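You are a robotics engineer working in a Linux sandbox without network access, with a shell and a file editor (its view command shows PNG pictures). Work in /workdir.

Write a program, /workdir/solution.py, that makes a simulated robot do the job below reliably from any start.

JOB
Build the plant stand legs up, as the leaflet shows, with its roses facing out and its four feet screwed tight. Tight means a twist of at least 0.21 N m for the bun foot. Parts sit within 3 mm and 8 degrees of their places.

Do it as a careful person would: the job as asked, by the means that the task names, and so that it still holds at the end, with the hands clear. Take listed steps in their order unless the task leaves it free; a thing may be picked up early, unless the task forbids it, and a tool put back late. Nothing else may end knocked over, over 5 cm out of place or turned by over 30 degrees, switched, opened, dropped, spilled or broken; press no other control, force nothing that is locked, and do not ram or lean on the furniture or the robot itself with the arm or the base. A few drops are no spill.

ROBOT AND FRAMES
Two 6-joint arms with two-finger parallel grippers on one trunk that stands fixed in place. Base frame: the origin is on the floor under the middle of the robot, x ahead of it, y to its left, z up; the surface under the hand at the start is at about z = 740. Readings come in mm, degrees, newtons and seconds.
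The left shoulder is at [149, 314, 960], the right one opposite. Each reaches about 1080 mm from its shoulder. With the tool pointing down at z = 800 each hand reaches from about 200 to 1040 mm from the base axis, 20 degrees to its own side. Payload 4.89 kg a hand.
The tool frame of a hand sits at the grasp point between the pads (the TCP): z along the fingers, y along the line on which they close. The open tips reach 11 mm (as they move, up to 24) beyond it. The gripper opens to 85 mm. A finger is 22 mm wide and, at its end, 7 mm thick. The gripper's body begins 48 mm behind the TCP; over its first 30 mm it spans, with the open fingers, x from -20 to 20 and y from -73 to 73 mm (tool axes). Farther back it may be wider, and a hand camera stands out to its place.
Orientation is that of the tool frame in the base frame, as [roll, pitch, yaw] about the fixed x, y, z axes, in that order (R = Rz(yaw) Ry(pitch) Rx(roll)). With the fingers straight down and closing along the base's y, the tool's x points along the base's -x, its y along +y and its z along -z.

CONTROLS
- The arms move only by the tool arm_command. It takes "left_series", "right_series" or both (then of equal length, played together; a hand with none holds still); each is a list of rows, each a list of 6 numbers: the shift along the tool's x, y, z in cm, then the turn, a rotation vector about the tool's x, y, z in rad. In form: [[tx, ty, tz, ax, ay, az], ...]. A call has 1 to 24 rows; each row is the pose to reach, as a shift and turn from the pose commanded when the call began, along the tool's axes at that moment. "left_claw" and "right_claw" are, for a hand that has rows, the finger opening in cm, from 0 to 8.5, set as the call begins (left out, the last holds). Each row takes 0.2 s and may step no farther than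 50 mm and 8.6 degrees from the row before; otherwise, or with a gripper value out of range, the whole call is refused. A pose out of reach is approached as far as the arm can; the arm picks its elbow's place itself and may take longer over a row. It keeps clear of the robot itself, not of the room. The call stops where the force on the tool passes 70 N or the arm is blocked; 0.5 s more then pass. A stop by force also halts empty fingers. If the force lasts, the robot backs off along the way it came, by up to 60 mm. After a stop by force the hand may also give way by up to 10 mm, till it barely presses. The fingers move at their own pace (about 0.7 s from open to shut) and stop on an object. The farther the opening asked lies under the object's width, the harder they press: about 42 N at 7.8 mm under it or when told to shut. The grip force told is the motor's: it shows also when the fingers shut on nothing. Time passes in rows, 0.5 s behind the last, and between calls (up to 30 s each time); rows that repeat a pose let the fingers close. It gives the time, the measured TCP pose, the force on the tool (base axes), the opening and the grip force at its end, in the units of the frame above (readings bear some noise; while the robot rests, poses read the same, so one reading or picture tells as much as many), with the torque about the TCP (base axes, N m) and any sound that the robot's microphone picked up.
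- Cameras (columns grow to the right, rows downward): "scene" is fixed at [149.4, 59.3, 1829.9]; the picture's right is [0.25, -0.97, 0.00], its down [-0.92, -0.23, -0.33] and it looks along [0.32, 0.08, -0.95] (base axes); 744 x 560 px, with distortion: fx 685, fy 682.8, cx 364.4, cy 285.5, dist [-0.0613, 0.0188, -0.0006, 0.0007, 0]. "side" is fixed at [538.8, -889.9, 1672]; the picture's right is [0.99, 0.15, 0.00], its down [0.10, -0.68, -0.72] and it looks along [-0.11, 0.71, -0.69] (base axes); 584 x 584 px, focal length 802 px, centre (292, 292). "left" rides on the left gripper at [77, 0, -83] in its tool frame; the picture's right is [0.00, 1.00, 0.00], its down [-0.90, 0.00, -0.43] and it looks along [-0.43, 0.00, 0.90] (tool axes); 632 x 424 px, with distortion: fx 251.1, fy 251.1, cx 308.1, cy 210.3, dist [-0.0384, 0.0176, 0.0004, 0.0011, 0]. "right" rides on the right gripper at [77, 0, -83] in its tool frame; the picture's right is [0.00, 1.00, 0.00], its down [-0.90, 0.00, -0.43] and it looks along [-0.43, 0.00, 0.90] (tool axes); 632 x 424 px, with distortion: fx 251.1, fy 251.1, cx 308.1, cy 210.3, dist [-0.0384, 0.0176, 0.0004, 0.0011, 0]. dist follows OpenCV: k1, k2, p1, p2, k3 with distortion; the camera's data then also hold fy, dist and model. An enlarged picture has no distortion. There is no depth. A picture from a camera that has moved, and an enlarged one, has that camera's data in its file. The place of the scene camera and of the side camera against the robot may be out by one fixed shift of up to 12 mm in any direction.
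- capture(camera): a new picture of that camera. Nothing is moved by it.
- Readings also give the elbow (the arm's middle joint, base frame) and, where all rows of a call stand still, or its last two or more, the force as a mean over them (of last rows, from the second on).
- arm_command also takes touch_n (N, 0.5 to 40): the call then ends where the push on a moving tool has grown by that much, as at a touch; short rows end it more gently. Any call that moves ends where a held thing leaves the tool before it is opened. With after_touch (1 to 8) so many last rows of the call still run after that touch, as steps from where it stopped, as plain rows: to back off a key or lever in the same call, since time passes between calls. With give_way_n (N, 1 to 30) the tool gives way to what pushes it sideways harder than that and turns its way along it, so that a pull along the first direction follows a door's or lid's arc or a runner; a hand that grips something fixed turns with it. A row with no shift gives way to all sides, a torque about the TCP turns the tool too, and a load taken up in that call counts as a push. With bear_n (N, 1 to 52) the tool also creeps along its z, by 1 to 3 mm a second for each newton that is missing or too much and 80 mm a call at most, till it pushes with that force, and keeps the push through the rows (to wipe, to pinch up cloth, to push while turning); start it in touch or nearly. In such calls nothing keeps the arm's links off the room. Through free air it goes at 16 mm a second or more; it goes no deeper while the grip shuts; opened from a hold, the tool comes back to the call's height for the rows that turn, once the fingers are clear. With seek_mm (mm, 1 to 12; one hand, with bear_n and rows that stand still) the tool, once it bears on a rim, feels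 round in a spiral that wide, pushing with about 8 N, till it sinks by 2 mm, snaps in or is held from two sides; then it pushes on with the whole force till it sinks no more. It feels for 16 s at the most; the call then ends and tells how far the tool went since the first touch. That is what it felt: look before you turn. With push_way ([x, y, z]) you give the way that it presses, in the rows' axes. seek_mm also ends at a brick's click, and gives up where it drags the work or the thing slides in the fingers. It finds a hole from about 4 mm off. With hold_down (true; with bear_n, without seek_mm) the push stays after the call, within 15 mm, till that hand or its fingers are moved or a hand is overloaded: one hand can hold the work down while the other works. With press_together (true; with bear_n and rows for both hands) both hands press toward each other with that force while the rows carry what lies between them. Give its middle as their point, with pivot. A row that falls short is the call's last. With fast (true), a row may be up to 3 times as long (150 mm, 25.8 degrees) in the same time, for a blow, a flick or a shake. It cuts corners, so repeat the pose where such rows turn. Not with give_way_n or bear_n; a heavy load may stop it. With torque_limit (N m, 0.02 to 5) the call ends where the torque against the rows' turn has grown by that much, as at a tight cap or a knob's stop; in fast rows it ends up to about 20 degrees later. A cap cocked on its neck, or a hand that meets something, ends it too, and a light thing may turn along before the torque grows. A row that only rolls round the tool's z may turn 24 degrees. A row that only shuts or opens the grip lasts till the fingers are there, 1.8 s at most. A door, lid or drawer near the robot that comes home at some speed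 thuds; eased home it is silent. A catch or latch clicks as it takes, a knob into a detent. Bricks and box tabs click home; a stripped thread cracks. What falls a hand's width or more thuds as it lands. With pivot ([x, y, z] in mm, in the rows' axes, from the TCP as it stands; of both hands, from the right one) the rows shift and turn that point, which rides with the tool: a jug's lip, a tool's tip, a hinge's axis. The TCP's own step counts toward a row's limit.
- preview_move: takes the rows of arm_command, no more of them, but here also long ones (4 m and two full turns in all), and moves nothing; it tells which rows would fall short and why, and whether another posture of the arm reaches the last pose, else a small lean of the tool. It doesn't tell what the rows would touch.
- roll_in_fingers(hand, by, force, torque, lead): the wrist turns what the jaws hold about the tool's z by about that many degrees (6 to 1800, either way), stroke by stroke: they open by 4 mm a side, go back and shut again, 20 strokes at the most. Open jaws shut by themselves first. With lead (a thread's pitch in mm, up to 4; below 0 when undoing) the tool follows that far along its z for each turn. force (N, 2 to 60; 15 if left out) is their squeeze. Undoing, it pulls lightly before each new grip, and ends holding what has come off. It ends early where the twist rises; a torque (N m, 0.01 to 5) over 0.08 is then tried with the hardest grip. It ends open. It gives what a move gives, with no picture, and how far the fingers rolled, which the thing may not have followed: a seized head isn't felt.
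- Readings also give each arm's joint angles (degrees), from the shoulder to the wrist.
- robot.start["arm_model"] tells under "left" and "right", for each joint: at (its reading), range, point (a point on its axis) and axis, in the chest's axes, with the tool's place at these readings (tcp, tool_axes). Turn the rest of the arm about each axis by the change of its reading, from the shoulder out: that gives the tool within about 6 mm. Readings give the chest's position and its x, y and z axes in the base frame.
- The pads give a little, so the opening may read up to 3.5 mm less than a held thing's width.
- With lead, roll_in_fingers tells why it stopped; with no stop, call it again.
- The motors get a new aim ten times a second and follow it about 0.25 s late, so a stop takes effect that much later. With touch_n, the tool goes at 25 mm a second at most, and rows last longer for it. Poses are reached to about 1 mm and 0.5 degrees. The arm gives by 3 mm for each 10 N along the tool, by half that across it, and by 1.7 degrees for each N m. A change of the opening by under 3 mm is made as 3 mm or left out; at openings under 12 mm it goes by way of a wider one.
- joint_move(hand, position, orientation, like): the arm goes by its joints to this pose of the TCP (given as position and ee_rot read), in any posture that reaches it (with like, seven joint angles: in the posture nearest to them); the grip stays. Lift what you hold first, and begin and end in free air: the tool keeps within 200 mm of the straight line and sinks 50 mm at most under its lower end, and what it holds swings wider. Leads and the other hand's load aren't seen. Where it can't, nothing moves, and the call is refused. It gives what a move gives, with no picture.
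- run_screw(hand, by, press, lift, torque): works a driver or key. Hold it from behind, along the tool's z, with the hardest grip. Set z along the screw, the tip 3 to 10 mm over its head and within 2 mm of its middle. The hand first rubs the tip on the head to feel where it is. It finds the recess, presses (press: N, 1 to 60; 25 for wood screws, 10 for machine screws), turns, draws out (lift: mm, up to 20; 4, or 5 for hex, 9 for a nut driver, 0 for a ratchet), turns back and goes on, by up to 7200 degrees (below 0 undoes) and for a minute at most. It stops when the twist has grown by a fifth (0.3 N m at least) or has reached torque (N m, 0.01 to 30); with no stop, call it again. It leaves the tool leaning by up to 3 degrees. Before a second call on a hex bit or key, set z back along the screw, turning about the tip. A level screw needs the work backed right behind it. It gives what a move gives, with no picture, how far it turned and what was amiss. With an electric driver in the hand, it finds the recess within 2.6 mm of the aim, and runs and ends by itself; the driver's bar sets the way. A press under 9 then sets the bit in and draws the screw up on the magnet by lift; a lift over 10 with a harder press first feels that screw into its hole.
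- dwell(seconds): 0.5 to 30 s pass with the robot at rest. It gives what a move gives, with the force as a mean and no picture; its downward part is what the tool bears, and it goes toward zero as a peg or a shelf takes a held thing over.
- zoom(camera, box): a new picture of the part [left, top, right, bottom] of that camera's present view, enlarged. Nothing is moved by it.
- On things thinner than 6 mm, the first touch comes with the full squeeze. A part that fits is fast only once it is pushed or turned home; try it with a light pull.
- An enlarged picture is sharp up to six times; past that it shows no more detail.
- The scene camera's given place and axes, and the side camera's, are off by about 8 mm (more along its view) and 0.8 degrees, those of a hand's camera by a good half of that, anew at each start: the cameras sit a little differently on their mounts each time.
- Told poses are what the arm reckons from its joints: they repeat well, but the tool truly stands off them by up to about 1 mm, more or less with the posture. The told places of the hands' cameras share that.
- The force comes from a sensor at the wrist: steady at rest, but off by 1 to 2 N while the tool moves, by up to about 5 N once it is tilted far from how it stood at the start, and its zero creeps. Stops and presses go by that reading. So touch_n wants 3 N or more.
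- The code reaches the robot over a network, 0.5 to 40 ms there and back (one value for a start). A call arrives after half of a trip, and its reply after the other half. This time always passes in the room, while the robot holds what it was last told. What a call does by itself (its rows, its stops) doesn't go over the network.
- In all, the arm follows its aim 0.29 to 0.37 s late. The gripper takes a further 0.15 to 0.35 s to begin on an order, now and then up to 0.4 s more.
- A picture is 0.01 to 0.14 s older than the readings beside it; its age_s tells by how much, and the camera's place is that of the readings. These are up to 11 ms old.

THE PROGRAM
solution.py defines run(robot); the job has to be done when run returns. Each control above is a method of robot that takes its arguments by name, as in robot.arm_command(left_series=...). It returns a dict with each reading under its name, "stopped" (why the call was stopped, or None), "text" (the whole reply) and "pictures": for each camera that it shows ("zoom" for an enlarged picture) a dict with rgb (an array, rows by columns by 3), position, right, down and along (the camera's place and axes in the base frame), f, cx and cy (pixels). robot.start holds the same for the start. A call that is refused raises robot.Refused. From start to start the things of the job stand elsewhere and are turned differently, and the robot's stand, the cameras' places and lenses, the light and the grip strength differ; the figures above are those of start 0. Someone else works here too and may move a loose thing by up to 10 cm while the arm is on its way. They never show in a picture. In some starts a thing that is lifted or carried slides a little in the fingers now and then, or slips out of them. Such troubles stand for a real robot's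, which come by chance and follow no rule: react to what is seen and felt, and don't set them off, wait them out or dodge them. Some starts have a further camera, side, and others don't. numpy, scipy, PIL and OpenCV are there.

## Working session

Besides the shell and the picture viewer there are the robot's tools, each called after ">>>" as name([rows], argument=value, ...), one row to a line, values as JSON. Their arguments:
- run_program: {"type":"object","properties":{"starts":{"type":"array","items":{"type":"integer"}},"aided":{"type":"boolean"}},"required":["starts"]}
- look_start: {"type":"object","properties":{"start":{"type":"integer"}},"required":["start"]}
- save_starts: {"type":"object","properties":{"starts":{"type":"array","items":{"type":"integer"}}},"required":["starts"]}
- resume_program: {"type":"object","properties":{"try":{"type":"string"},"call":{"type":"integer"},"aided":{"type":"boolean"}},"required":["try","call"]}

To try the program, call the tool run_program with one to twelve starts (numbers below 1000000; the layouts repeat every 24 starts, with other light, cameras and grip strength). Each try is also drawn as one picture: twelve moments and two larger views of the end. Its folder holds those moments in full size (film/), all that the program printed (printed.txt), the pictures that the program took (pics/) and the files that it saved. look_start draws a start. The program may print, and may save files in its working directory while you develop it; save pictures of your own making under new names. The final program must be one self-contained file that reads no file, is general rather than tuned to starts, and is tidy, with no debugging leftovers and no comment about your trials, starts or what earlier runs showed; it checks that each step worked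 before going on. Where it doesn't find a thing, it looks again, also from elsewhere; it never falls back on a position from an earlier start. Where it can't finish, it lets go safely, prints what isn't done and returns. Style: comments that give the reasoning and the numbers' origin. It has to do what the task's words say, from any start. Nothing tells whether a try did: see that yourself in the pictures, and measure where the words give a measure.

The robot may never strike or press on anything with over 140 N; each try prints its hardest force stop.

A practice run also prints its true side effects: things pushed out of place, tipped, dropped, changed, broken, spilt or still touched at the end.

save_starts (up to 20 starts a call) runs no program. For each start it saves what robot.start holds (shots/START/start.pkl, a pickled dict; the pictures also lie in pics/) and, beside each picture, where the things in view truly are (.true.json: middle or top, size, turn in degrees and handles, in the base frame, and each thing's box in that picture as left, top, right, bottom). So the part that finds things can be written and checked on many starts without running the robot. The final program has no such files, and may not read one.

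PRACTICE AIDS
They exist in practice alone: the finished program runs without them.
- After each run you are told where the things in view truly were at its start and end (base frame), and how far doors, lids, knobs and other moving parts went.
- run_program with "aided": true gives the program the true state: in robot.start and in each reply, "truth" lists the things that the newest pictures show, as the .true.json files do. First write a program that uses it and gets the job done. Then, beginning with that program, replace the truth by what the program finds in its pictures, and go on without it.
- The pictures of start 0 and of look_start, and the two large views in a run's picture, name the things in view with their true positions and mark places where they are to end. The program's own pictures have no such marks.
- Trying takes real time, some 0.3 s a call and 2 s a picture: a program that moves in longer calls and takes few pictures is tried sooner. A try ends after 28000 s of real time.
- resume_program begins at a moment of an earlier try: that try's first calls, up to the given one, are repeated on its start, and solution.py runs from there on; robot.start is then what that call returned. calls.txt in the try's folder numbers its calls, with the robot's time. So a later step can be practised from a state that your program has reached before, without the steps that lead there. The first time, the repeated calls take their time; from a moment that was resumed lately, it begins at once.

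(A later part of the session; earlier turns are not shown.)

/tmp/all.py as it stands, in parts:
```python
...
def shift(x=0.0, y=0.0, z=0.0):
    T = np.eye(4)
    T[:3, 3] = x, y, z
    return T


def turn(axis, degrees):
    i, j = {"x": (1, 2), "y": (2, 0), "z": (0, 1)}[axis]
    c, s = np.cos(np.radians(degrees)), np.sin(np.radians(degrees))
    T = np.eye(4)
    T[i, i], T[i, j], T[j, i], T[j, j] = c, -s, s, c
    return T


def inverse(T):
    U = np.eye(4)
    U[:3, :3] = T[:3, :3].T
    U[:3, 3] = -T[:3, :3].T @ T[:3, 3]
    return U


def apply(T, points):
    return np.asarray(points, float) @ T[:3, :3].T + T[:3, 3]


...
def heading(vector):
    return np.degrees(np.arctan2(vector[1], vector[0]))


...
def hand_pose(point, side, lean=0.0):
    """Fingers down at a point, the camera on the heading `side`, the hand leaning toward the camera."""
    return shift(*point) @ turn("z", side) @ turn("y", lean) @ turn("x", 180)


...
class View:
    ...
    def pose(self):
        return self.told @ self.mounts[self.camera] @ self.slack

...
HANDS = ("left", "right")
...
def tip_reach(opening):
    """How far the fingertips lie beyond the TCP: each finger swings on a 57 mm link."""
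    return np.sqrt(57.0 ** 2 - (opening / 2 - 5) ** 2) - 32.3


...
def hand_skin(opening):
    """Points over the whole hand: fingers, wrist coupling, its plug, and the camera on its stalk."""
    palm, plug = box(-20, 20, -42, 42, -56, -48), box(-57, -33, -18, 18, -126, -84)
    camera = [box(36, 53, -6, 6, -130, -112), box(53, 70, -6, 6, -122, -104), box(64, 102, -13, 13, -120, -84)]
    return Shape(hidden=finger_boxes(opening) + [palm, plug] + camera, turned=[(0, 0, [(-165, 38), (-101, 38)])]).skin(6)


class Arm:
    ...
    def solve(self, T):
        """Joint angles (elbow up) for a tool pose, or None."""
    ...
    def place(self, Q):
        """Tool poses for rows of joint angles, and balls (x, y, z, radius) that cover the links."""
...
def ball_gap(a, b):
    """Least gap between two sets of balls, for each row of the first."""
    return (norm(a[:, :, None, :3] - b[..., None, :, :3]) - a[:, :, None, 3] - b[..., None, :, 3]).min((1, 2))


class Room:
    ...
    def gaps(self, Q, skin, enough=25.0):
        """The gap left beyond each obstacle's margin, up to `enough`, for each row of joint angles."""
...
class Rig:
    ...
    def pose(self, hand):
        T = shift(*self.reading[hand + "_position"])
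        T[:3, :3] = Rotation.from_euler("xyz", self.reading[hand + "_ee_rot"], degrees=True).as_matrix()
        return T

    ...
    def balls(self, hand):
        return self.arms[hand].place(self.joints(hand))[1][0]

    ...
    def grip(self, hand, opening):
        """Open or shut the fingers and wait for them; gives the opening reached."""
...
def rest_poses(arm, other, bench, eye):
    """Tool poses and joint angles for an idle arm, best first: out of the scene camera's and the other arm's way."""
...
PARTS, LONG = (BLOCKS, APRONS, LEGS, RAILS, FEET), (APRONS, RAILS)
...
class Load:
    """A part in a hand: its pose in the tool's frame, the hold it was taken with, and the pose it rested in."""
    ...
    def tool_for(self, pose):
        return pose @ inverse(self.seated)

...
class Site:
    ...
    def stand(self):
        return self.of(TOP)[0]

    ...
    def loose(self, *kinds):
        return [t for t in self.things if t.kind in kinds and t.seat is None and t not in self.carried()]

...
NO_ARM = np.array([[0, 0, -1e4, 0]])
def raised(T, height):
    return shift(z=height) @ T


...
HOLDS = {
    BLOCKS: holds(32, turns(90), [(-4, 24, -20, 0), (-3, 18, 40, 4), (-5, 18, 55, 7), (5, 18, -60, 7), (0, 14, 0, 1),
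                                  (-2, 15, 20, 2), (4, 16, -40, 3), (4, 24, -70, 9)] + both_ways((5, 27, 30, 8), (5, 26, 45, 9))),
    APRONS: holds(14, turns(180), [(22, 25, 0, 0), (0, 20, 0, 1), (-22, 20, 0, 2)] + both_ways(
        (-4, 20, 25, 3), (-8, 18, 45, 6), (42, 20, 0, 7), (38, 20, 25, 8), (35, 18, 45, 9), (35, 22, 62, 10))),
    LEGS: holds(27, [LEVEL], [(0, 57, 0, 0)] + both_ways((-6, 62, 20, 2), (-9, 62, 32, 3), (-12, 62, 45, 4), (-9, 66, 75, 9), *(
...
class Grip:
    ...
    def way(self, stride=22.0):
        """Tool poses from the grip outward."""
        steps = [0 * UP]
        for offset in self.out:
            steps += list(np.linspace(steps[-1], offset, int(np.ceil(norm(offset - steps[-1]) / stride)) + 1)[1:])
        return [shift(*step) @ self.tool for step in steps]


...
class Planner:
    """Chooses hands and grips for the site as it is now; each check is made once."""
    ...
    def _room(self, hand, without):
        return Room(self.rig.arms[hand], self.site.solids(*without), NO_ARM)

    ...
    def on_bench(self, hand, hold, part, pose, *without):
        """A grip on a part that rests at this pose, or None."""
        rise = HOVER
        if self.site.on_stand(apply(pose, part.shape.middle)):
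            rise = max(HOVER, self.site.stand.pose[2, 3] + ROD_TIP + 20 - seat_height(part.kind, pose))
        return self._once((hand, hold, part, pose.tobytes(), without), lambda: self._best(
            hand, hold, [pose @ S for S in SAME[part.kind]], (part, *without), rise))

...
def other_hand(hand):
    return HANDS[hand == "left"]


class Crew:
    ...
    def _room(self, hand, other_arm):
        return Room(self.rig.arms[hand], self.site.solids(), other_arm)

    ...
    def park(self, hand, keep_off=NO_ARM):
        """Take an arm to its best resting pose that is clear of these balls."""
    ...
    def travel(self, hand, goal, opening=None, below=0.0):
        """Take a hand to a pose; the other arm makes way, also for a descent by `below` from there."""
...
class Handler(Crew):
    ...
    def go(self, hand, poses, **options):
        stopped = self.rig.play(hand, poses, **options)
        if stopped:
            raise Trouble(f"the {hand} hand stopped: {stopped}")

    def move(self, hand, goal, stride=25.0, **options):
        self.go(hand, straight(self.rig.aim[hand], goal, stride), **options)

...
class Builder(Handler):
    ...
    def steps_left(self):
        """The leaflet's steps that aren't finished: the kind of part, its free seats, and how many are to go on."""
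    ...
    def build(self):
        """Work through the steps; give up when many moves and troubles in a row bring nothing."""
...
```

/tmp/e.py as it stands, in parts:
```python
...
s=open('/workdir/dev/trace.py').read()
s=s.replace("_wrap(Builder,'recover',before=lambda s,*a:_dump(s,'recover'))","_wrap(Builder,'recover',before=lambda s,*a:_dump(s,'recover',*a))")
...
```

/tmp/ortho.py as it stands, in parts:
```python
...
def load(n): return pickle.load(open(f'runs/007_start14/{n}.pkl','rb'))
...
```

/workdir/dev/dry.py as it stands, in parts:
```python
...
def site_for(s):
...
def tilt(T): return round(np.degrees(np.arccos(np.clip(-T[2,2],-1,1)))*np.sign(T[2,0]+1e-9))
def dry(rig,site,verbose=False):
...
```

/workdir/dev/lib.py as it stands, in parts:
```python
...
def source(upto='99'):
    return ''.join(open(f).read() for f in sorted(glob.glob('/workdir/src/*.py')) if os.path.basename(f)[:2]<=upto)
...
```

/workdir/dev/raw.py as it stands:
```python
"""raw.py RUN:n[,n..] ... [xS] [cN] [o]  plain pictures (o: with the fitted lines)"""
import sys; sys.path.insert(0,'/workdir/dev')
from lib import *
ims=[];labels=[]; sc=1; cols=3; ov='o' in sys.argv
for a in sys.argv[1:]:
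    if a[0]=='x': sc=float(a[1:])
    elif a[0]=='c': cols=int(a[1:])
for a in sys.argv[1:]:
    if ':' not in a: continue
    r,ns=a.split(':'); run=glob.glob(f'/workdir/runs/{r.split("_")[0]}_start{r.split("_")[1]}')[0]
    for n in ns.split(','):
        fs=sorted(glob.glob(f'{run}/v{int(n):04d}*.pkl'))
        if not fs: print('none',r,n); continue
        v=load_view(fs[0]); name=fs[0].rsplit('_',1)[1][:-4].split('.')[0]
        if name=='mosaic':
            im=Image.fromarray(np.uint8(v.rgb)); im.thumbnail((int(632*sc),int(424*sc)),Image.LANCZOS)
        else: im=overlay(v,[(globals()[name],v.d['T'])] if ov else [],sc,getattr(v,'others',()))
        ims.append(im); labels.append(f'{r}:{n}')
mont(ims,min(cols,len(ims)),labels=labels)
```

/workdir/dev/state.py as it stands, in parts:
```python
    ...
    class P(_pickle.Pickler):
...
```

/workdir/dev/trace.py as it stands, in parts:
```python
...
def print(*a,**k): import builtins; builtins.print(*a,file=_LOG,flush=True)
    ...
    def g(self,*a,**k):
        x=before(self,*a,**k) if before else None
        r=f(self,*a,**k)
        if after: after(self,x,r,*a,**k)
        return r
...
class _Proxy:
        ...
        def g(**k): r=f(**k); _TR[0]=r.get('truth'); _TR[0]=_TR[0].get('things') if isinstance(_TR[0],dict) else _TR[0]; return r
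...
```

```bash
cd /workdir; N=30 python3 dev/brief.py 023 24 26 37 41 31 30 43 45 | cut -c1-170
```

```text
== 023_start24
  > c35 bun foot [619. 436. 752.] left lean -6 cost 0.0
    c42 set down at [ 639. -222. 739.]
  > c51 corner block [245. 28. 759.] left lean -20 cost 0.6
    c105 TROUBLE the corner block sticks above its seat
    c108 set down at [ 294. -279. 739.]
  > c177 corner block [268. 513. 759.] right lean -20 cost 1.3
    c187 STOP row 6 (right hand): the held thing left the tool
    c187 TROUBLE the right hand stopped: row 6 (right hand): the held thing left the tool
  > c203 corner block [269. 503. 759.] right lean -20 cost 1.4
    c215 sight True slip 3.5 4.4 | true-taken [-3. 0.4 3. ] true-est [-1.3 0.1 -0.7] tilt true 4 est 4.3 taken 0.1
    c215 TROUBLE the left arm finds no way to a resting pose
    c231 set down at [ 309. -279. 739.]
  > c241 corner block [ 309. -279. 759.] right lean -20 cost 0.6
    c249 sight True slip 14.0 6.2 | true-taken [-5.8 -0.1 13. ] true-est [ 0. -1.4 -0.3] tilt true 6 est 6.0 taken 0.2
    c249 TROUBLE the corner block has slid in the fingers
    c252 set down at [ 309. -279. 739.]
  > c288 corner block [470. 532. 759.] left lean -30 cost 1.2
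    c303 TROUBLE the stand is no longer where it was
    c316 set down at [ 309. -279. 739.]
  > c443 apron [444. -10. 765.] left lean 0 cost 0.3
    c451 sight True slip 4.2 3.7 | true-taken [-0.9 0.2 -0.1] true-est [-4. 0.3 2.1] tilt true 2 est 3.5 taken 0.2
    c451 TROUBLE the apron has slid in the fingers
    c454 set down at [ 294. -294. 739.]
  > c553 leg [267. 371. 787.] right lean 0 cost 0.0
    c562 TROUBLE the left arm finds no way to a resting pose
    c575 set down at [283. 336. 739.]
  > c585 leg [466. 321. 796.] right lean 0 cost 0.0
    c585 TROUBLE the left arm finds no way to a resting pose
  > c658 leg [382. 488. 787.] right lean 20 cost 0.6
    c658 TROUBLE the left arm finds no way to a resting pose
  > c668 leg [382. 488. 787.] right lean 20 cost 0.6
    c677 TROUBLE the left arm finds no way to a resting pose
    c691 set down at [284. 516. 739.]
  > c701 leg [284. 516. 787.] right lean 20 cost 0.6
    c709 TROUBLE the left arm finds no way to a resting pose
    c722 set down at [284. 516. 739.]
    c723 TROUBLE the right arm stopped on its way: fell short
    c736 set down at [284. 516. 739.]
    c736 TROUBLE the left arm finds no way to a resting pose
    c747 set down at [284. 516. 739.]
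    c751 sight True slip 6.4 1.4 | true-taken [-0.8 0. 4.9] true-est [-0.6 -1.1 -1.6] tilt true 1 est 1.2 taken 0.3
  > c758 leg [284. 516. 787.] right lean 20 cost 0.6
    c767 TROUBLE the left arm finds no way to a resting pose
== 023_start26
  > c115 corner block [1038. -285. 760.] right lean -30 cost 4.5
    c130 TROUBLE the stand is no longer where it was
    c142 set down at [ 342. -664. 740.]
  > c180 apron [ 534. -383. 760.] right lean 0 cost 0.2
    c205 mouth False -7.7 [-0.6 0.1 0.4] [ -3.1 -16.7 -0.5]
  > c282 apron [ 587. -622. 766.] right lean 0 cost 0.4
    c310 mouth False -3.3 [ 0.3 -1.2 0. ]
  > c623 bun foot [ 839. -238. 753.] right lean 0 cost 0.1
    c631 sight True slip 0.0 0.0 | true-taken [ 286.8 -147.7 -103. ] true-est [ 286.8 -147.7 -103. ] tilt true 0 est 0.1 taken 0.1
    c633 sight True C slip 1.5 1.4 | true-taken [202.8 -29.7 57.2] true-est [202.8 -30.7 58.2] tilt true 0 est 1.6 taken 0.1
  > c652 bun foot [1012. -415. 753.] right lean 20 cost 4.4
    c656 TROUBLE the right hand stopped: fell short
  > c668 bun foot [1012. -415. 753.] right lean 20 cost 4.1
    c673 TROUBLE the right hand stopped: fell short
  > c685 bun foot [1012. -415. 753.] right lean 20 cost 4.1
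    c690 TROUBLE the right hand stopped: fell short
  > c702 bun foot [1012. -415. 753.] right lean 20 cost 4.1
    c707 TROUBLE the right hand stopped: fell short
  > c719 bun foot [1012. -415. 753.] right lean 20 cost 4.1
    c724 TROUBLE the right hand stopped: fell short
  > c736 bun foot [1012. -415. 753.] right lean 20 cost 4.1
    c741 TROUBLE the right hand stopped: fell short
  > c753 bun foot [1012. -415. 753.] right lean 20 cost 4.1
    c758 TROUBLE the right hand stopped: fell short
  > c770 bun foot [1012. -415. 753.] right lean 20 cost 4.2
    c775 TROUBLE the right hand stopped: fell short
  > c787 bun foot [1012. -415. 753.] right lean 20 cost 4.3
    c792 TROUBLE the right hand stopped: fell short
  > c804 bun foot [1012. -415. 753.] right lean 20 cost 4.2
    c809 TROUBLE the right hand stopped: fell short
  > c821 bun foot [1012. -415. 753.] right lean 20 cost 4.1
    c826 TROUBLE the right hand stopped: fell short
    Not done; still to go on: 2 x bun foot
    c829 end cpu 70
== 023_start30
  > c34 corner block [962. 614. 760.] left lean 11 cost 0.0
    c42 set down at [580. -39. 740.]
  > c407 leg [701. 709. 787.] left lean 32 cost 1.2
    c416 held 0.53 [-0. -0. 0. 0.]
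  > c437 leg [767. 674. 754.] left lean 120 cost 1.2
    c446 set down at [592. 559. 756.]
  > c455 leg [639. 561. 754.] left lean 45 cost 1.5
    c465 STOP row 6 (left hand): the held thing left the tool
    c465 SOUND heard: thud
    c465 TROUBLE the left arm stopped on its way: row 6 (left hand): the held thing left the tool
  > c477 leg [665. 632. 754.] left lean 120 cost 1.7
    c485 set down at [594. 575. 756.]
  > c494 leg [639. 561. 754.] left lean 45 cost 1.8
    c502 STOP row 8 (left hand): the held thing left the tool
    c502 TROUBLE the left hand stopped: row 8 (left hand): the held thing left the tool
  > c588 cross rail [721. -75. 746.] left lean -180 cost 0.2
    c627 NOTE bear 6 {} sank 5.8 [ 0.5 -2.5 4.5]
  > c631 bun foot [584. 474. 753.] left lean 0 cost 0.1
    c639 sight True slip 0.0 0.0 | true-taken [-285.5 214.2 58.7] true-est [-285.5 214.2 58.7] tilt true 0 est 0.2 taken 0.2
    c641 sight True C slip 0.9 1.4 | true-taken [-44.4 362.7 221.3] true-est [-44.4 363.2 222. ] tilt true 0 est 1.3 taken 0.2
  > c664 bun foot [867. 689. 753.] left lean 32 cost 1.1
    c672 set down at [850. 6. 740.]
    c675 sight True slip 5.4 5.0 | true-taken [ 2.8 1.4 -8. ] true-est [ 2.2 1.6 -2.5] tilt true 10 est 4.9 taken 0.2
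  > c711 bun foot [622. 662. 753.] left lean 20 cost 0.7
    c719 sight True slip 1.2 1.1 | true-taken [ 14.2 -215. -114.5] true-est [ 14.8 -214.3 -115.3] tilt true 0 est 1.0 taken 0.1
    c719 set down at [790. 6. 740.]
    c722 sight True slip 1.2 1.1 | true-taken [ 241.3 347.7 -194.6] true-est [ 242. 348.3 -195.4] tilt true 0 est 0.1 taken 1.0
  > c729 bun foot [790. 6. 753.] left lean 0 cost 0.0
    c737 sight True slip 0.0 0.0 | true-taken [ 292.7 348.9 -101.4] true-est [ 292.7 348.9 -101.4] tilt true 0 est 0.2 taken 0.2
    c739 sight True C slip 1.1 0.8 | true-taken [-109.4 137.3 57.2] true-est [-110.1 137.9 57.7] tilt true 0 est 0.4 taken 0.4
  > c762 bun foot [556. 659. 753.] left lean 20 cost 0.7
    c771 sight True slip 0.0 0.0 | true-taken [ -43.9 -240.5 -94. ] true-est [ -43.9 -240.5 -94. ] tilt true 0 est 0.1 taken 0.1
    c771 set down at [790. 6. 740.]
    c774 sight True slip 0.0 0.0 | true-taken [ 238.4 349.7 -195.8] true-est [ 238.4 349.7 -195.8] tilt true 0 est 0.3 taken 0.3
  > c781 bun foot [790. 6. 753.] left lean 0 cost 0.0
    c789 sight True slip 0.0 0.0 | true-taken [ 294.9 346.6 -105.1] true-est [ 294.9 346.6 -105.1] tilt true 0 est 0.2 taken 0.2
    c791 sight True C slip 1.2 0.8 | true-taken [95.7 67.5 56.7] true-est [94.6 67.6 56.9] tilt true 0 est 0.7 taken 0.2
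    The stand is built and its feet are tight.
    c815 end cpu 80
== 023_start31
  > c37 leg [1107. -293. 788.] right lean 37 cost 0.0
    c47 set down at [ 689. -795. 740.]
  > c430 leg [1043. -234. 788.] right lean 32 cost 1.0
    c442 held 0.45 [0. 0. 0. 0.]
  > c506 cross rail [ 396. -616. 746.] right lean -180 cost 1.1
    c508 TROUBLE the cross rail is no longer where it was
  > c520 cross rail [ 428. -659. 746.] right lean -180 cost 0.2
    c534 sight True C slip 3.0 2.9 | true-taken [-0.2 -0.5 -1.5] true-est [-0.4 0. -5.8] tilt true 180 est 3.1 taken 0.2
    c563 NOTE bear 6 {} sank 5.0 [-0.5 -1.7 4.8]
  > c567 bun foot [787. -69. 753.] right lean 0 cost 0.1
    c576 sight True slip 0.0 0.0 | true-taken [ -97. -183.2 60.3] true-est [ -97. -183.2 60.3] tilt true 0 est 0.0 taken 0.0
    c578 sight True C slip 1.3 0.9 | true-taken [-80.5 195.8 218.6] true-est [-81.6 195.3 219.3] tilt true 0 est 0.8 taken 0.1
  > c601 bun foot [ 763. -126. 753.] right lean 0 cost 0.1
    c609 sight True slip 0.0 0.0 | true-taken [-145.2 -141.6 60.2] true-est [-145.2 -141.6 60.2] tilt true 0 est 0.1 taken 0.1
    c611 sight True C slip 1.2 1.2 | true-taken [-320.5 202.3 220.3] true-est [-320.8 201.7 221.2] tilt true 0 est 1.2 taken 0.0
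  > c634 bun foot [ 955. -187. 753.] right lean 20 cost 0.8
    c642 set down at [ 849. -127. 740.]
  > c684 bun foot [ 983. -113. 753.] right lean 20 cost 0.7
    c692 sight True slip 1.6 1.3 | true-taken [ 222.4 -45.7 -191.4] true-est [ 223.4 -46.9 -191.7] tilt true 0 est 1.4 taken 0.1
    c692 set down at [ 849. -127. 740.]
    c694 sight True slip 1.4 1.1 | true-taken [ 86.5 -119.4 -139.2] true-est [ 87.7 -120.1 -139.6] tilt true 0 est 0.2 taken 1.1
    c700 TROUBLE the right hand stopped: fell short
  > c712 bun foot [ 849. -127. 753.] right lean 0 cost 0.0
    c722 sight True slip 0.0 0.0 | true-taken [ 128.5 -122.9 -103.7] true-est [ 128.5 -122.9 -103.7] tilt true 0 est 0.3 taken 0.3
    c724 sight True C slip 0.7 1.4 | true-taken [ 51.7 155.8 58.4] true-est [ 51.6 155.4 59. ] tilt true 0 est 1.4 taken 0.3
    The stand is built and its feet are tight.
    c750 end cpu 78
== 023_start37
  > c32 leg [1034. -323. 788.] right lean 20 cost 0.7
    c41 set down at [ 647. -891. 740.]
  > c51 bun foot [1069. -393. 753.] right lean -36 cost 0.0
    c56 TROUBLE the right hand stopped: fell short
    c58 TROUBLE the right arm stopped on its way: fell short
  > c68 bun foot [1069. -394. 754.] right lean -34 cost 0.0
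    c76 set down at [ 562. -806. 740.]
  > c85 corner block [ 540. -366. 760.] right lean -20 cost 0.7
    c93 TROUBLE the fingers shut to 0 mm on the corner block
  > c548 cross rail [ 404. -722. 746.] right lean -180 cost 0.1
    c576 mouth False -10.2 [ 0.4 0.4 -1. ] [ 3.2 -15.9 1.3]
    c601 mouth False -9.5 [-0.6 0. -0.5] [ 4.9 -13.4 -0.5]
  > c638 bun foot [ 562. -806. 753.] right lean 0 cost 0.0
    c646 sight True slip 0.0 0.0 | true-taken [130. 571.8 62.1] true-est [130. 571.8 62.1] tilt true 0 est 0.2 taken 0.2
    c648 sight True C slip 0.7 1.2 | true-taken [-207.1 227.3 220.6] true-est [-207.2 227.7 221.2] tilt true 0 est 1.2 taken 0.1
  > c671 bun foot [ 796. -137. 754.] right lean 0 cost 0.1
    c679 sight True slip 0.0 0.0 | true-taken [ 23.6 -166.1 60.3] true-est [ 23.6 -166.1 60.3] tilt true 0 est 0.2 taken 0.2
    c681 sight True C slip 1.1 0.7 | true-taken [-11.8 163.6 221.7] true-est [-11.7 164.3 222.6] tilt true 0 est 0.9 taken 0.3
    c683 TROUBLE the stand is no longer where it was
    c695 set down at [ 796. -170. 741.]
    c698 sight True slip 1.1 0.7 | true-taken [ -12.4 -136.8 61.6] true-est [ -12.2 -136.1 62.5] tilt true 0 est 0.3 taken 0.5
  > c705 bun foot [ 796. -170. 754.] right lean 0 cost 0.0
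    c713 sight True slip 0.0 0.0 | true-taken [ -11. -136.6 60.5] true-est [ -11. -136.6 60.5] tilt true 0 est 0.2 taken 0.2
    c715 sight True C slip 1.3 0.6 | true-taken [ -2.7 157.8 221. ] true-est [ -3.4 157.9 222.1] tilt true 0 est 0.6 taken 0.3
  > c771 bun foot [ 970. -232. 754.] right lean 20 cost 0.7
    c779 sight True slip 0.0 0.0 | true-taken [ 281.5 -265.6 -212.3] true-est [ 281.5 -265.6 -212.3] tilt true 0 est 0.0 taken 0.0
    c779 set down at [ 775. -212. 740.]
    c781 sight True slip 0.0 0.0 | true-taken [ 111.5 -336.1 -148.2] true-est [ 111.5 -336.1 -148.2] tilt true 0 est 0.1 taken 0.1
  > c788 bun foot [ 775. -212. 754.] right lean 0 cost 0.0
    c796 sight True slip 0.0 0.0 | true-taken [ 155.5 -335.9 -102. ] true-est [ 155.5 -335.9 -102. ] tilt true 0 est 0.1 taken 0.1
    c798 sight True C slip 0.6 1.2 | true-taken [ 31.5 -160.1 59.6] true-est [ 31.9 -160.1 59.9] tilt true 0 est 1.3 taken 0.4
    The stand is built and its feet are tight.
    c822 end cpu 77
== 023_start41
  > c64 corner block [600. 319. 760.] left lean -20 cost 3.4
    c72 sight True slip 3.4 6.3 | true-taken [-0.6 0. 0.2] true-est [ 3.3 0.6 -2. ] tilt true 0 est 6.5 taken 0.2
  > c94 corner block [833. 530. 760.] left lean -30 cost 1.5
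    c107 TROUBLE the stand is no longer where it was
    c116 set down at [ 582. -248. 740.]
  > c156 corner block [923. 522. 760.] left lean -29 cost 0.0
    c163 set down at [ 582. -248. 740.]
  > c202 apron [558. 104. 760.] left lean 0 cost 0.2
    c233 mouth False -8.4 [-0.9 -0.1 -0.3] [ -5. -16.2 -1.1]
  > c561 cross rail [ 766. -189. 746.] left lean -180 cost 2.7
    c602 NOTE bear 6 {} sank 5.9 [-0.8 -2.2 4.3]
  > c639 bun foot [769. 488. 754.] left lean 20 cost 0.8
    c647 sight True slip 0.0 0.0 | true-taken [ 308.4 -128.6 -223.7] true-est [ 308.4 -128.6 -223.7] tilt true 0 est 0.3 taken 0.3
    c647 set down at [582. 112. 740.]
    c649 sight True slip 0.0 0.0 | true-taken [-133.3 51.5 -60.8] true-est [-133.3 51.5 -60.8] tilt true 0 est 0.1 taken 0.1
  > c656 bun foot [582. 112. 754.] left lean 0 cost 0.1
    c664 sight True slip 0.0 0.0 | true-taken [-105.3 52.6 -101.3] true-est [-105.3 52.6 -101.3] tilt true 0 est 0.4 taken 0.4
    c666 sight True C slip 0.6 0.1 | true-taken [ 105.7 -134.9 57.3] true-est [ 105.5 -134.9 57.9] tilt true 0 est 0.3 taken 0.4
  > c689 bun foot [690. 508. 754.] left lean 32 cost 1.1
    c697 sight True slip 0.0 0.0 | true-taken [ 196. -274.4 -242.3] true-est [ 196. -274.4 -242.3] tilt true 0 est 0.1 taken 0.1
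    c697 set down at [657. 367. 740.]
    c699 sight True slip 0.0 0.0 | true-taken [ -87.8 -262.7 -65.8] true-est [ -87.8 -262.7 -65.8] tilt true 0 est 0.1 taken 0.1
  > c706 bun foot [657. 367. 754.] left lean 0 cost 0.0
    c714 sight True slip 0.0 0.0 | true-taken [ -41.1 -263. -103.3] true-est [ -41.1 -263. -103.3] tilt true 0 est 0.2 taken 0.2
    c716 sight True C slip 0.5 0.9 | true-taken [ 110. -130.6 56.5] true-est [ 110.3 -130.8 56.6] tilt true 0 est 1.2 taken 0.3
  > c739 bun foot [588. 545. 754.] left lean -32 cost 1.4
    c747 sight True slip 0.0 0.0 | true-taken [-329. -32.7 -327. ] true-est [-329. -32.7 -327. ] tilt true 0 est 0.1 taken 0.1
    c747 set down at [582. 307. 740.]
    c749 sight True slip 0.0 0.0 | true-taken [ -23.7 -213.1 -136.1] true-est [ -23.7 -213.1 -136.1] tilt true 0 est 0.1 taken 0.1
  > c756 bun foot [582. 307. 754.] left lean 0 cost 0.1
    c764 sight True slip 0.0 0.0 | true-taken [-172.5 -156.9 -101.9] true-est [-172.5 -156.9 -101.9] tilt true 0 est 0.2 taken 0.2
    c766 sight True C slip 0.1 0.8 | true-taken [-73.2 -85.2 57.7] true-est [-73.2 -85.2 57.9] tilt true 0 est 0.6 taken 0.1
    The stand is built and its feet are tight.
    c792 end cpu 77
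== 023_start43
  > c60 corner block [898. 445. 761.] left lean -20 cost 1.0
    c81 mouth False -1.2 [ 0.5 1.4 -0.7]
  > c133 corner block [760. 556. 761.] left lean -40 cost 1.9
    c143 set down at [ 654. -275. 741.]
  > c312 apron [ 800. -258. 760.] right lean 0 cost 0.1
    c322 set down at [ 594. -274. 741.]
  > c578 bun foot [543. 234. 754.] left lean 0 cost 0.1
    c586 sight True slip 0.0 0.0 | true-taken [ 0.5 301.4 60.9] true-est [ 0.5 301.4 60.9] tilt true 0 est 0.0 taken 0.0
    c588 sight True C slip 1.3 1.0 | true-taken [325. 192.5 220.3] true-est [325.3 193.3 221.1] tilt true 0 est 0.8 taken 0.4
  > c611 bun foot [726. 495. 754.] left lean -20 cost 1.0
    c619 sight True slip 0.0 0.0 | true-taken [ 7.7 -51.4 67.3] true-est [ 7.7 -51.4 67.3] tilt true 0 est 0.2 taken 0.2
    c619 set down at [ 594. -154. 741.]
    c622 sight True slip 3.0 2.6 | true-taken [400.9 493.6 211.2] true-est [402.8 494.5 209.1] tilt true 0 est 2.5 taken 0.1
  > c629 bun foot [ 594. -154. 754.] left lean 0 cost 0.1
    c637 sight True slip 0.0 0.0 | true-taken [441.6 497.7 60.4] true-est [441.6 497.7 60.4] tilt true 0 est 0.1 taken 0.1
    c639 sight True C slip 1.0 0.8 | true-taken [109. 336.1 221.9] true-est [109.1 336.4 222.8] tilt true 0 est 0.9 taken 0.1
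  > c662 bun foot [665. 509. 754.] left lean 20 cost 1.3
    c671 set down at [ 714. -155. 741.]
  > c714 bun foot [550. 502. 754.] left lean 20 cost 0.7
    c722 sight True slip 0.0 0.0 | true-taken [ -20.4 -324. -101.1] true-est [ -20.4 -324. -101.1] tilt true 0 est 0.1 taken 0.1
    c722 set down at [ 594. -154. 741.]
    c725 sight True slip 1.2 1.2 | true-taken [ 107.8 439.5 -147. ] true-est [ 108.7 440.2 -147.5] tilt true 0 est 1.5 taken 0.3
  > c732 bun foot [ 594. -154. 754.] left lean 0 cost 0.0
    c740 sight True slip 0.0 0.0 | true-taken [ 147.5 440. -100.2] true-est [ 147.5 440. -100.2] tilt true 0 est 0.3 taken 0.3
    c742 sight True C slip 1.5 1.2 | true-taken [-127.1 112.3 58.2] true-est [-127.3 113.1 59.4] tilt true 0 est 1.1 taken 0.1
    The stand is built and its feet are tight.
    c766 end cpu 66
== 023_start45
  > c97 corner block [324. 526. 761.] left lean -20 cost 2.2
    c105 sight True slip 2.5 4.3 | true-taken [0.4 0.9 1.1] true-est [ 3.1 -0.3 -0.3] tilt true 0 est 4.1 taken 0.3
  > c126 corner block [339. 273. 761.] right lean 0 cost 0.3
    c136 set down at [632. -94. 741.]
  > c145 corner block [632. -94. 761.] right lean -20 cost 1.1
    c169 mouth False 2.1 [-0.3 1.5 0.4]
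  > c185 apron [305. 23. 761.] right lean 0 cost 0.2
    c226 proud -2.0
  > c473 cross rail [390. -75. 747.] right lean 0 cost 0.2
    c513 proud -2.1
  > c516 cross rail [ 401. -157. 747.] right lean -180 cost 0.1
    c553 proud -2.6
  > c556 bun foot [618. 573. 755.] left lean 32 cost 1.0
    c567 sight True slip 0.0 0.0 | true-taken [128.2 74.9 -7.5] true-est [128.2 74.9 -7.5] tilt true 0 est 0.2 taken 0.2
    c567 set down at [ 542. -124. 741.]
    c570 sight True slip 0.0 0.0 | true-taken [ 500.5 419.2 -242. ] true-est [ 500.5 419.2 -242. ] tilt true 0 est 0.2 taken 0.2
  > c577 bun foot [ 542. -124. 754.] left lean 0 cost 0.1
    c585 sight True slip 0.0 0.0 | true-taken [555.4 413.8 60.9] true-est [555.4 413.8 60.9] tilt true 0 est 0.0 taken 0.0
    c587 sight True C slip 1.0 0.8 | true-taken [310.5 213.6 223.3] true-est [310.7 212.9 223.9] tilt true 0 est 0.5 taken 0.4
    c608 proud -1.9
  > c610 bun foot [484. 567. 755.] left lean -20 cost 1.0
    c618 set down at [587. -79. 741.]
  > c661 bun foot [416. 549. 755.] left lean -20 cost 0.9
    c669 sight True slip 0.0 0.0 | true-taken [-158.5 -318.2 -165. ] true-est [-158.5 -318.2 -165. ] tilt true 0 est 0.2 taken 0.2
    c669 set down at [587. -79. 741.]
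    c672 sight True slip 0.0 0.0 | true-taken [324.7 57.6 7.6] true-est [324.7 57.6 7.6] tilt true 0 est 0.3 taken 0.3
  > c679 bun foot [587. -79. 754.] left lean 0 cost 0.0
    c687 sight True slip 0.0 0.0 | true-taken [ 308.8 59.8 -100.1] true-est [ 308.8 59.8 -100.1] tilt true 0 est 0.4 taken 0.4
    c689 sight True C slip 2.1 1.4 | true-taken [199.8 8. 60.2] true-est [200.1 8.1 62.2] tilt true 0 est 1.3 taken 0.8
  > c712 bun foot [365. 606. 755.] left lean -135 cost 2.9
    c715 TROUBLE the bun foot is no longer where it was
  > c739 bun foot [365. 604. 755.] left lean 20 cost 3.5
    c748 sight True slip 0.0 0.0 | true-taken [ 370.8 14.7 -245.1] true-est [ 370.8 14.7 -245.1] tilt true 0 est 0.4 taken 0.4
    c748 set down at [497. -94. 741.]
    c751 sight True slip 0.0 0.0 | true-taken [ 213.7 103.6 -186.4] true-est [ 213.7 103.6 -186.4] tilt true 0 est 0.1 taken 0.1
  > c758 bun foot [497. -94. 754.] left lean 0 cost 0.0
    c766 sight True slip 0.0 0.0 | true-taken [ 265.9 101.3 -100.9] true-est [ 265.9 101.3 -100.9] tilt true 0 est 0.1 taken 0.1
    c768 sight True C slip 1.8 0.7 | true-taken [-73.1 -86.1 58.9] true-est [-72.6 -87.1 60.4] tilt true 0 est 0.4 taken 0.3
    c789 proud -2.1
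    The stand is built and its feet are tight.
    c792 end cpu 83
```

```bash
cd /workdir; grep -n -B6 "stand is no longer" runs/023_start24/log.txt runs/023_start26/log.txt runs/023_start41/log.txt runs/023_start37/log.txt | grep "fit\|TROUBLE" | cut -c1-150; grep -h "fit TIPS" runs/023_start{24,26,30,31,37,41,43,45}/log.txt | awk '{print $5}' | sort -n | tr '\n' ' '; echo; for k in BLOCK APRON LEG RAIL; do echo $k; grep -h -A4 "down [0-9]" runs/023_start{24,26,30,31,37,41,43,45}/log.txt | grep "fit $k " | awk '{print $5}' | sort -n | head -12| tr '\n' ' '; echo; done
```

```text
runs/023_start24/log.txt-116- 441 c301    fit BLOCK 0.88 [-0.5  0.8  0.7  1.  -0.1  0. ]
runs/023_start24/log.txt-117- 441 c301    fit BLOCK 0.88 [ 0.   0.   0.1  0.1 -0.  -0. ]
runs/023_start24/log.txt-119- 443 c302    fit STAND 0.77 [ 0.1  0.3  0.  -0.   0.   0.2]
runs/023_start24/log.txt-120- 443 c303    fit TIPS 0.00 [0. 0. 0. 0. 0. 0.]
runs/023_start24/log.txt:121: 443 c303 TROUBLE the stand is no longer where it was
runs/023_start26/log.txt-50- 181 c128    fit BLOCK 0.99 [ 0.5  1.9 -0.9 -0.3  0.2 -0.1]
runs/023_start26/log.txt-51- 181 c128    fit BLOCK 0.99 [-0.  -0.  -0.1 -0.1  0.1 -0. ]
runs/023_start26/log.txt-53- 181 c129    fit STAND 0.91 [ 0.3 -0.1  0.  -0.   0.  -0.1]
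runs/023_start26/log.txt-54- 182 c130    fit TIPS 0.00 [0. 0. 0. 0. 0. 0.]
runs/023_start26/log.txt:55: 182 c130 TROUBLE the stand is no longer where it was
runs/023_start41/log.txt-36- 184 c105    fit BLOCK 0.98 [-0.7  0.3 -0.3 -0.4 -0.1 -0.1]
runs/023_start41/log.txt-37- 184 c105    fit BLOCK 0.98 [ 0. -0. -0. -0. -0. -0.]
runs/023_start41/log.txt-39- 185 c106    fit STAND 0.86 [-0.5  1.1 -0.   0.   0.  -0.1]
runs/023_start41/log.txt-40- 185 c107    fit TIPS 0.00 [ 0.  0. -0.  0.  0.  0.]
runs/023_start41/log.txt:41: 185 c107 TROUBLE the stand is no longer where it was
runs/023_start37/log.txt-272-1069 c681    fit FOOT 0.92 [ 0.1 -0.7  0.9  0.3 -0.4  0. ]
runs/023_start37/log.txt-273-1069 c681    fit FOOT 0.92 [-0.   0.   0.   0.2 -0.1  0. ]
runs/023_start37/log.txt-275-1069 c682    fit STAND 0.39 [ 4.8  3.5  0.   0.  -0.   0. ]
runs/023_start37/log.txt-276-1069 c682    fit STAND 0.31 [ 8.5  5.4 -0.   0.   0.   0.8]
runs/023_start37/log.txt-277-1070 c683    fit TIPS 0.32 [ 2.8  3.   0.  -0.   0.   0. ]
runs/023_start37/log.txt:278:1070 c683 TROUBLE the stand is no longer where it was
0.00 0.00 0.00 0.32 0.59 0.60 0.61 0.62 0.63 0.64 0.65 0.65 0.67 0.67 0.68 0.68 0.68 0.70 0.73 0.73 0.73 0.74 0.74 0.74 0.74 0.75 0.75 0.76 0.76 0.77 0.78 0.78 0.79 0.79 0.79 0.80 0.80 0.81 0.81 0.81 0.81 0.81 0.81 0.82 0.82 0.82 0.83 0.83 0.83 0.83 0.83 0.83 0.83 0.83 0.84 0.84 0.84 0.84 0.84 0.84 0.84 0.85 0.85 0.85 0.85 0.85 0.86 0.86 0.86 0.86 0.86 0.86 0.86 0.87 0.87 0.87 0.87 0.87 0.87 0.87 0.87 0.88 0.88 0.88 0.88 0.88 0.88 0.88 0.88 0.89 0.89 0.89 0.89 0.89 0.89 0.89 0.90 0.90 0.90 0.90 0.91 0.91 0.91 0.92 0.92 0.93 0.93 0.93 0.94 0.94 0.98 
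BLOCK
0.89 0.91 0.91 0.92 0.94 0.95 0.95 0.96 0.97 0.98 0.98 0.98 
APRON
0.82 0.86 0.88 0.89 0.91 0.92 0.94 0.97 0.97 0.98 0.98 0.98 
LEG
0.61 0.62 0.68 0.72 0.73 0.75 0.76 0.76 0.77 0.77 0.79 0.79 
RAIL
0.83 0.84 0.85 0.85 0.87 0.88 0.89 0.89 0.90 0.91 0.92 0.93 
```

```bash
cd /workdir; python3 dev/raw.py 023_24:302,303 023_26:129,130 023_37:682,683 o x0.8 c2
```

```text
(no output)
```

View /workdir/pics/m.png

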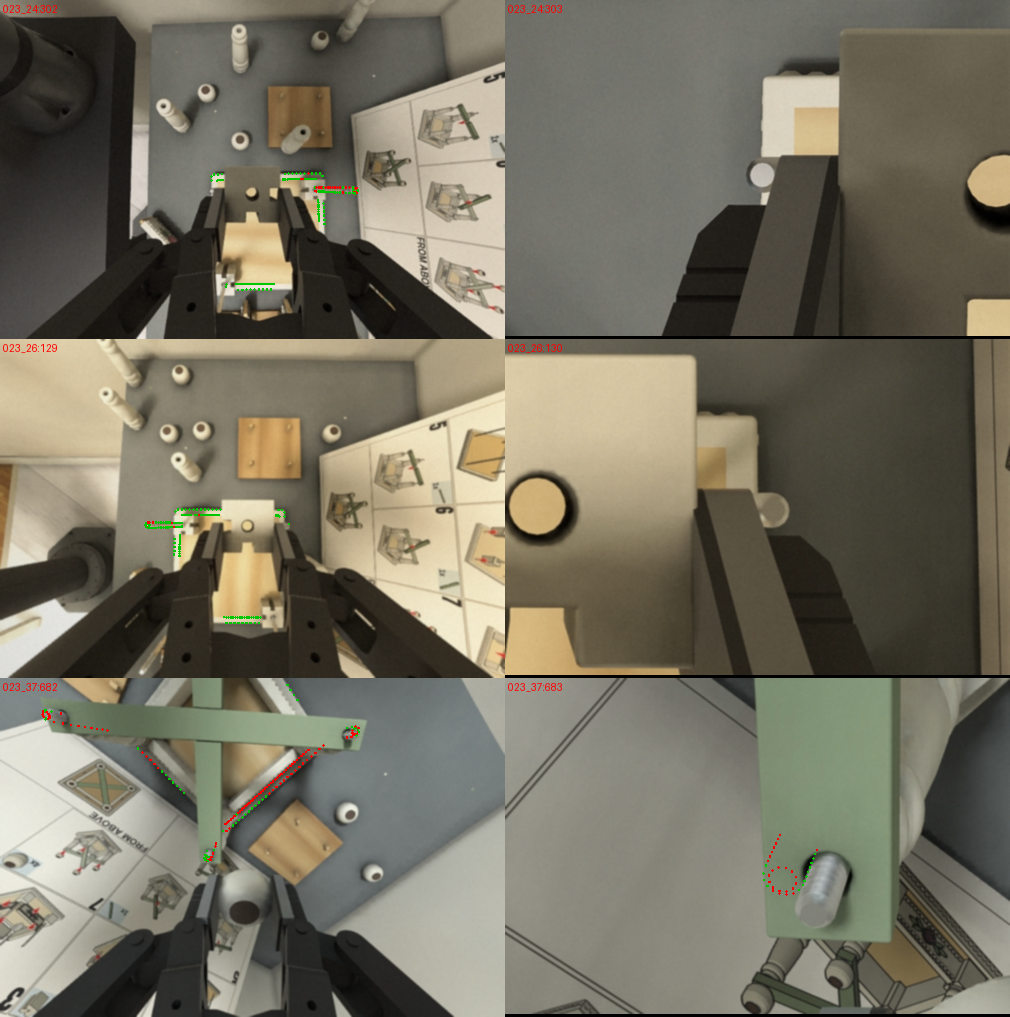

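```bash
cd /workdir; cat > dev/dry2.py <<'EOF'
"""dry2.py [layouts]  the real move sequence on a perfect, blind robot"""
import sys; sys.path.insert(0,'/workdir/dev'); sys.path.insert(0,'/tmp')
import dry
G=dry.source.__globals__; globals().update({k:v for k,v in G.items() if not k.startswith('__')}); site_for=dry.site_for
class Sim(Builder):
    def __init__(s,n):
        s.rig,s.site=site_for(n); rig=s.rig; s.out=[]; s.rows=0; s.off=0; s.least=99
        if hasattr(rig,'loads'): s.site.loads=rig.loads
        eye,arms=rig.lenses['scene'].eye,rig.arms
        s.rests={h:rest_poses(arms[h],arms[other_hand(h)],s.site.bench,eye) for h in HANDS}
        s.parked={h:False for h in HANDS}
        def setq(h,T):
            q=arms[h].solve(T)
            if q is None: s.out.append('UNREACH'); return
            rig.reading[h+'_position']=T[:3,3].copy(); rig.reading[h+'_ee_rot']=Rotation.from_matrix(T[:3,:3]).as_euler('xyz',degrees=True); rig.reading[h+'_joint angles']=np.insert(q,2,0); rig.aim[h]=T
        def play(h,poses,opening=None,**k):
            for T in poses:
                setq(h,T); s.rows+=1; s.least=min(s.least,ball_gap(rig.balls(h)[None],rig.balls(other_hand(h)))[0])
                if h in s.site.loads:
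                    p=apply(inverse(s.site.bench),T[:3,3]); s.off+=p[0]<20
            if opening is not None: rig.reading[h+'_opening']=s.site.loads[h].hold.width if h in s.site.loads else opening
        rig.play=play
        for h in HANDS: setq(h,s.rests[h][0][0]); s.parked[h]=True
        s.least=99
    def pick(s,part,grip):
        hand,hold=grip.hand,grip.hold
        s.travel(hand,grip.way()[-1],hold.opening,grip.out[-1][2]); s.go(hand,grip.way()[::-1])
        s.site.loads[hand]=Load(part,hold,inverse(hold.tool)); s.rig.reading[hand+'_opening']=hold.width; s.go(hand,grip.way()); return True
    def sight_held(s,*a,**k): return True
    def sight_stand(s,*a): pass
    def sight_seat(s,hand,kind,seat): return s.site.stand.pose@seat
    def sight_built(s,*a,**k): return True
    def look(s,*a,**k): return None
    def let_go(s,hand):
        l=s.site.loads.pop(hand); l.part.pose=s.rig.pose(hand)@l.seated; s.rig.reading[hand+'_opening']=l.hold.opening
    def start_on(s,hand,pose,mouth,feel): s.move(hand,raised(s.site.loads[hand].tool_for(pose),mouth)); return True
    def lower(s,hand,pose,early): s.move(hand,raised(s.site.loads[hand].tool_for(pose),early)); s.early.append(early)
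    def press_home(s,*a): return True
    def screw(s,hand,pose): s.lower(hand,pose,0); s.let_go(hand)
    def survey(s,*a):
        for h in HANDS: s.park(h)
def one(n):
    t=time.time(); b=Sim(n); b.early=[]; out=b.out; G['print']=lambda *a:out.append(str(a[0]))
    G['Site'].stands_still=lambda *a:True
    pk=Sim.pick; n_p=[0]
    def pick(s,p,g):
        n_p[0]+=1
        if '-v' in sys.argv: out.append('%s%s%d/%.0f'%(p.kind.name.split()[-1][0].upper(),g.hand[0],dry.tilt(g.tool),(g.hold.tool@[0,0,tip_reach(g.hold.width),1])[2]))
        return pk(s,p,g)
    b.pick=lambda p,g:pick(b,p,g)
    b.build()
    left=[f"{c}x{k.name}" for k,_,c in b.steps_left()]
    o=[]; [o.append(x) for x in out if not o or x!=o[-1] or '-v' in sys.argv]
    return f'{n} picks {n_p[0]} rows {b.rows} off {b.off} gap {b.least:.0f} T={time.time()-t:.0f} {"LEFT "+left[0] if left else ""} | '+('; ' if '-v' not in sys.argv else ' ').join(o)[:400]+(' early '+str([int(e) for e in b.early[:8]]) if '-v' in sys.argv else '')
if __name__=='__main__':
    import multiprocessing as mp
    with mp.Pool(2) as p:
        for l in p.imap(one,[int(a) for a in sys.argv[1:] if a[0]!='-'] or [k for k in range(24) if k not in (9,10,13)]): print(l,flush=True)
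EOF
OMP_NUM_THREADS=1 timeout 560 python3 dev/dry2.py
```

```text
0 picks 23 rows 1510 off 0 gap 80 T=57  | UNREACH
1 picks 19 rows 1090 off 0 gap 91 T=16  | 
2 picks 20 rows 1190 off 0 gap 99 T=18  | 
3 picks 19 rows 1087 off 0 gap 99 T=14  | 
4 picks 23 rows 1399 off 0 gap 99 T=25  | 
5 picks 21 rows 1200 off 9 gap 99 T=21  | 
6 picks 23 rows 1435 off 14 gap 99 T=26  | 
7 picks 22 rows 1347 off 0 gap 45 T=30  | UNREACH
8 picks 23 rows 1587 off 17 gap 99 T=56  | 
11 picks 22 rows 1383 off 1 gap 99 T=25  | 
12 picks 21 rows 1223 off 0 gap 99 T=18  | 
14 picks 21 rows 1143 off 0 gap 99 T=18  | 
15 picks 23 rows 1443 off 13 gap 99 T=52  | 
16 picks 20 rows 1152 off 0 gap 99 T=18  | 
17 picks 23 rows 1413 off 5 gap 99 T=37  | 
18 picks 22 rows 1266 off 13 gap 99 T=40  | 
19 picks 23 rows 1447 off 7 gap 99 T=24  | 
20 picks 19 rows 1067 off 0 gap 99 T=17  | 
21 picks 24 rows 1332 off 0 gap 99 T=44  | the left arm finds no way
22 picks 21 rows 1233 off 18 gap 99 T=23  | 
23 picks 21 rows 1332 off 0 gap 99 T=64  | 
```

```bash
cd /workdir; cat > /tmp/c1.py <<'EOF'
import sys; sys.path.insert(0,'/workdir/dev')
from dry2 import *
def rich(arm,zs,rs,leans=(0,)):
    base=shift(*arm.shoulder[:2]); out=[]
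    for b,r,z,l in itertools.product(range(-165,166,15),rs,zs,leans):
        p=apply(base@turn('z',b),[r,0,z]); T=hand_pose(p,heading(arm.shoulder-p),l); q=arm.solve(T)
        if q is not None: out.append((T,q))
    return out
for n in [int(a) for a in sys.argv[1:]]:
    s=Sim(n); P=Planner(s.rig,s.site); res=[]
    for hand in HANDS:
        o=other_hand(hand); arm=s.rig.arms[o]; room=s._room(o,NO_ARM); sets=[]
        for rests in (s.rests[o],rich(arm,(1000,1100,1200,1300),(260,330,420,520,640))):
            Q=np.array([q for T,q in rests]); Q=Q[room.gaps(Q,hand_skin(85)).min(1)>=12]; sets.append(arm.place(Q)[1][:,6:])
        for part in s.site.loose(*PARTS):
            for hold in sorted(HOLDS[part.kind],key=lambda h:h.cost)[:6]:
                g=P.on_bench(hand,hold,part,part.pose)
                if g:
                    B=s.rig.arms[hand].place([s.rig.arms[hand].solve(T) for T in (g.tool,g.way()[-1])])[1][:,6:].reshape(-1,4)
                    res.append((*[round(ball_gap(b,B).max()) for b in sets],hand[0],part.kind.name[-3:],len(sets[0]),len(sets[1]))); break
    print(n,sorted(res)[:4],flush=True)
EOF
OMP_NUM_THREADS=1 python3 /tmp/c1.py 0 7 21 3 18 15 2>&1 | cut -c1-220; python3 - <<'EOF'
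import pickle
st=pickle.load(open('/workdir/shots/0/start.pkl','rb')); print(st['arm_model']['left']['range'])
EOF
```

```text
0 [(106, 192, 'r', 'leg', 47, 85), (212, 253, 'r', 'ock', 47, 85), (299, 315, 'r', 'ron', 47, 85), (310, 410, 'l', 'ron', 138, 295)]
7 [(321, 437, 'l', 'ron', 141, 300), (383, 445, 'l', 'ock', 141, 300), (495, 583, 'l', 'ock', 141, 300), (496, 588, 'l', 'leg', 141, 300)]
21 [(204, 425, 'r', 'leg', 56, 112), (245, 433, 'r', 'ron', 56, 112), (309, 458, 'r', 'ron', 56, 112), (310, 467, 'r', 'ron', 56, 112)]
3 [(350, 438, 'l', 'leg', 141, 303), (414, 489, 'l', 'oot', 141, 303), (488, 547, 'l', 'oot', 141, 303), (612, 690, 'r', 'oot', 55, 124)]
18 [(127, 215, 'r', 'ock', 48, 85), (135, 196, 'r', 'leg', 48, 85), (144, 222, 'r', 'ock', 48, 85), (157, 225, 'r', 'oot', 48, 85)]
15 [(139, 370, 'r', 'leg', 52, 95), (140, 388, 'r', 'leg', 52, 95), (159, 380, 'r', 'ock', 52, 95), (209, 367, 'r', 'ock', 52, 95)]
[[-170.0, 170.0], [-95.0, 112.0], [0.0, 0.0], [2.0, 164.0], [-66.0, 273.0], [-170.0, 170.0], [-175.0, 175.0]]
```

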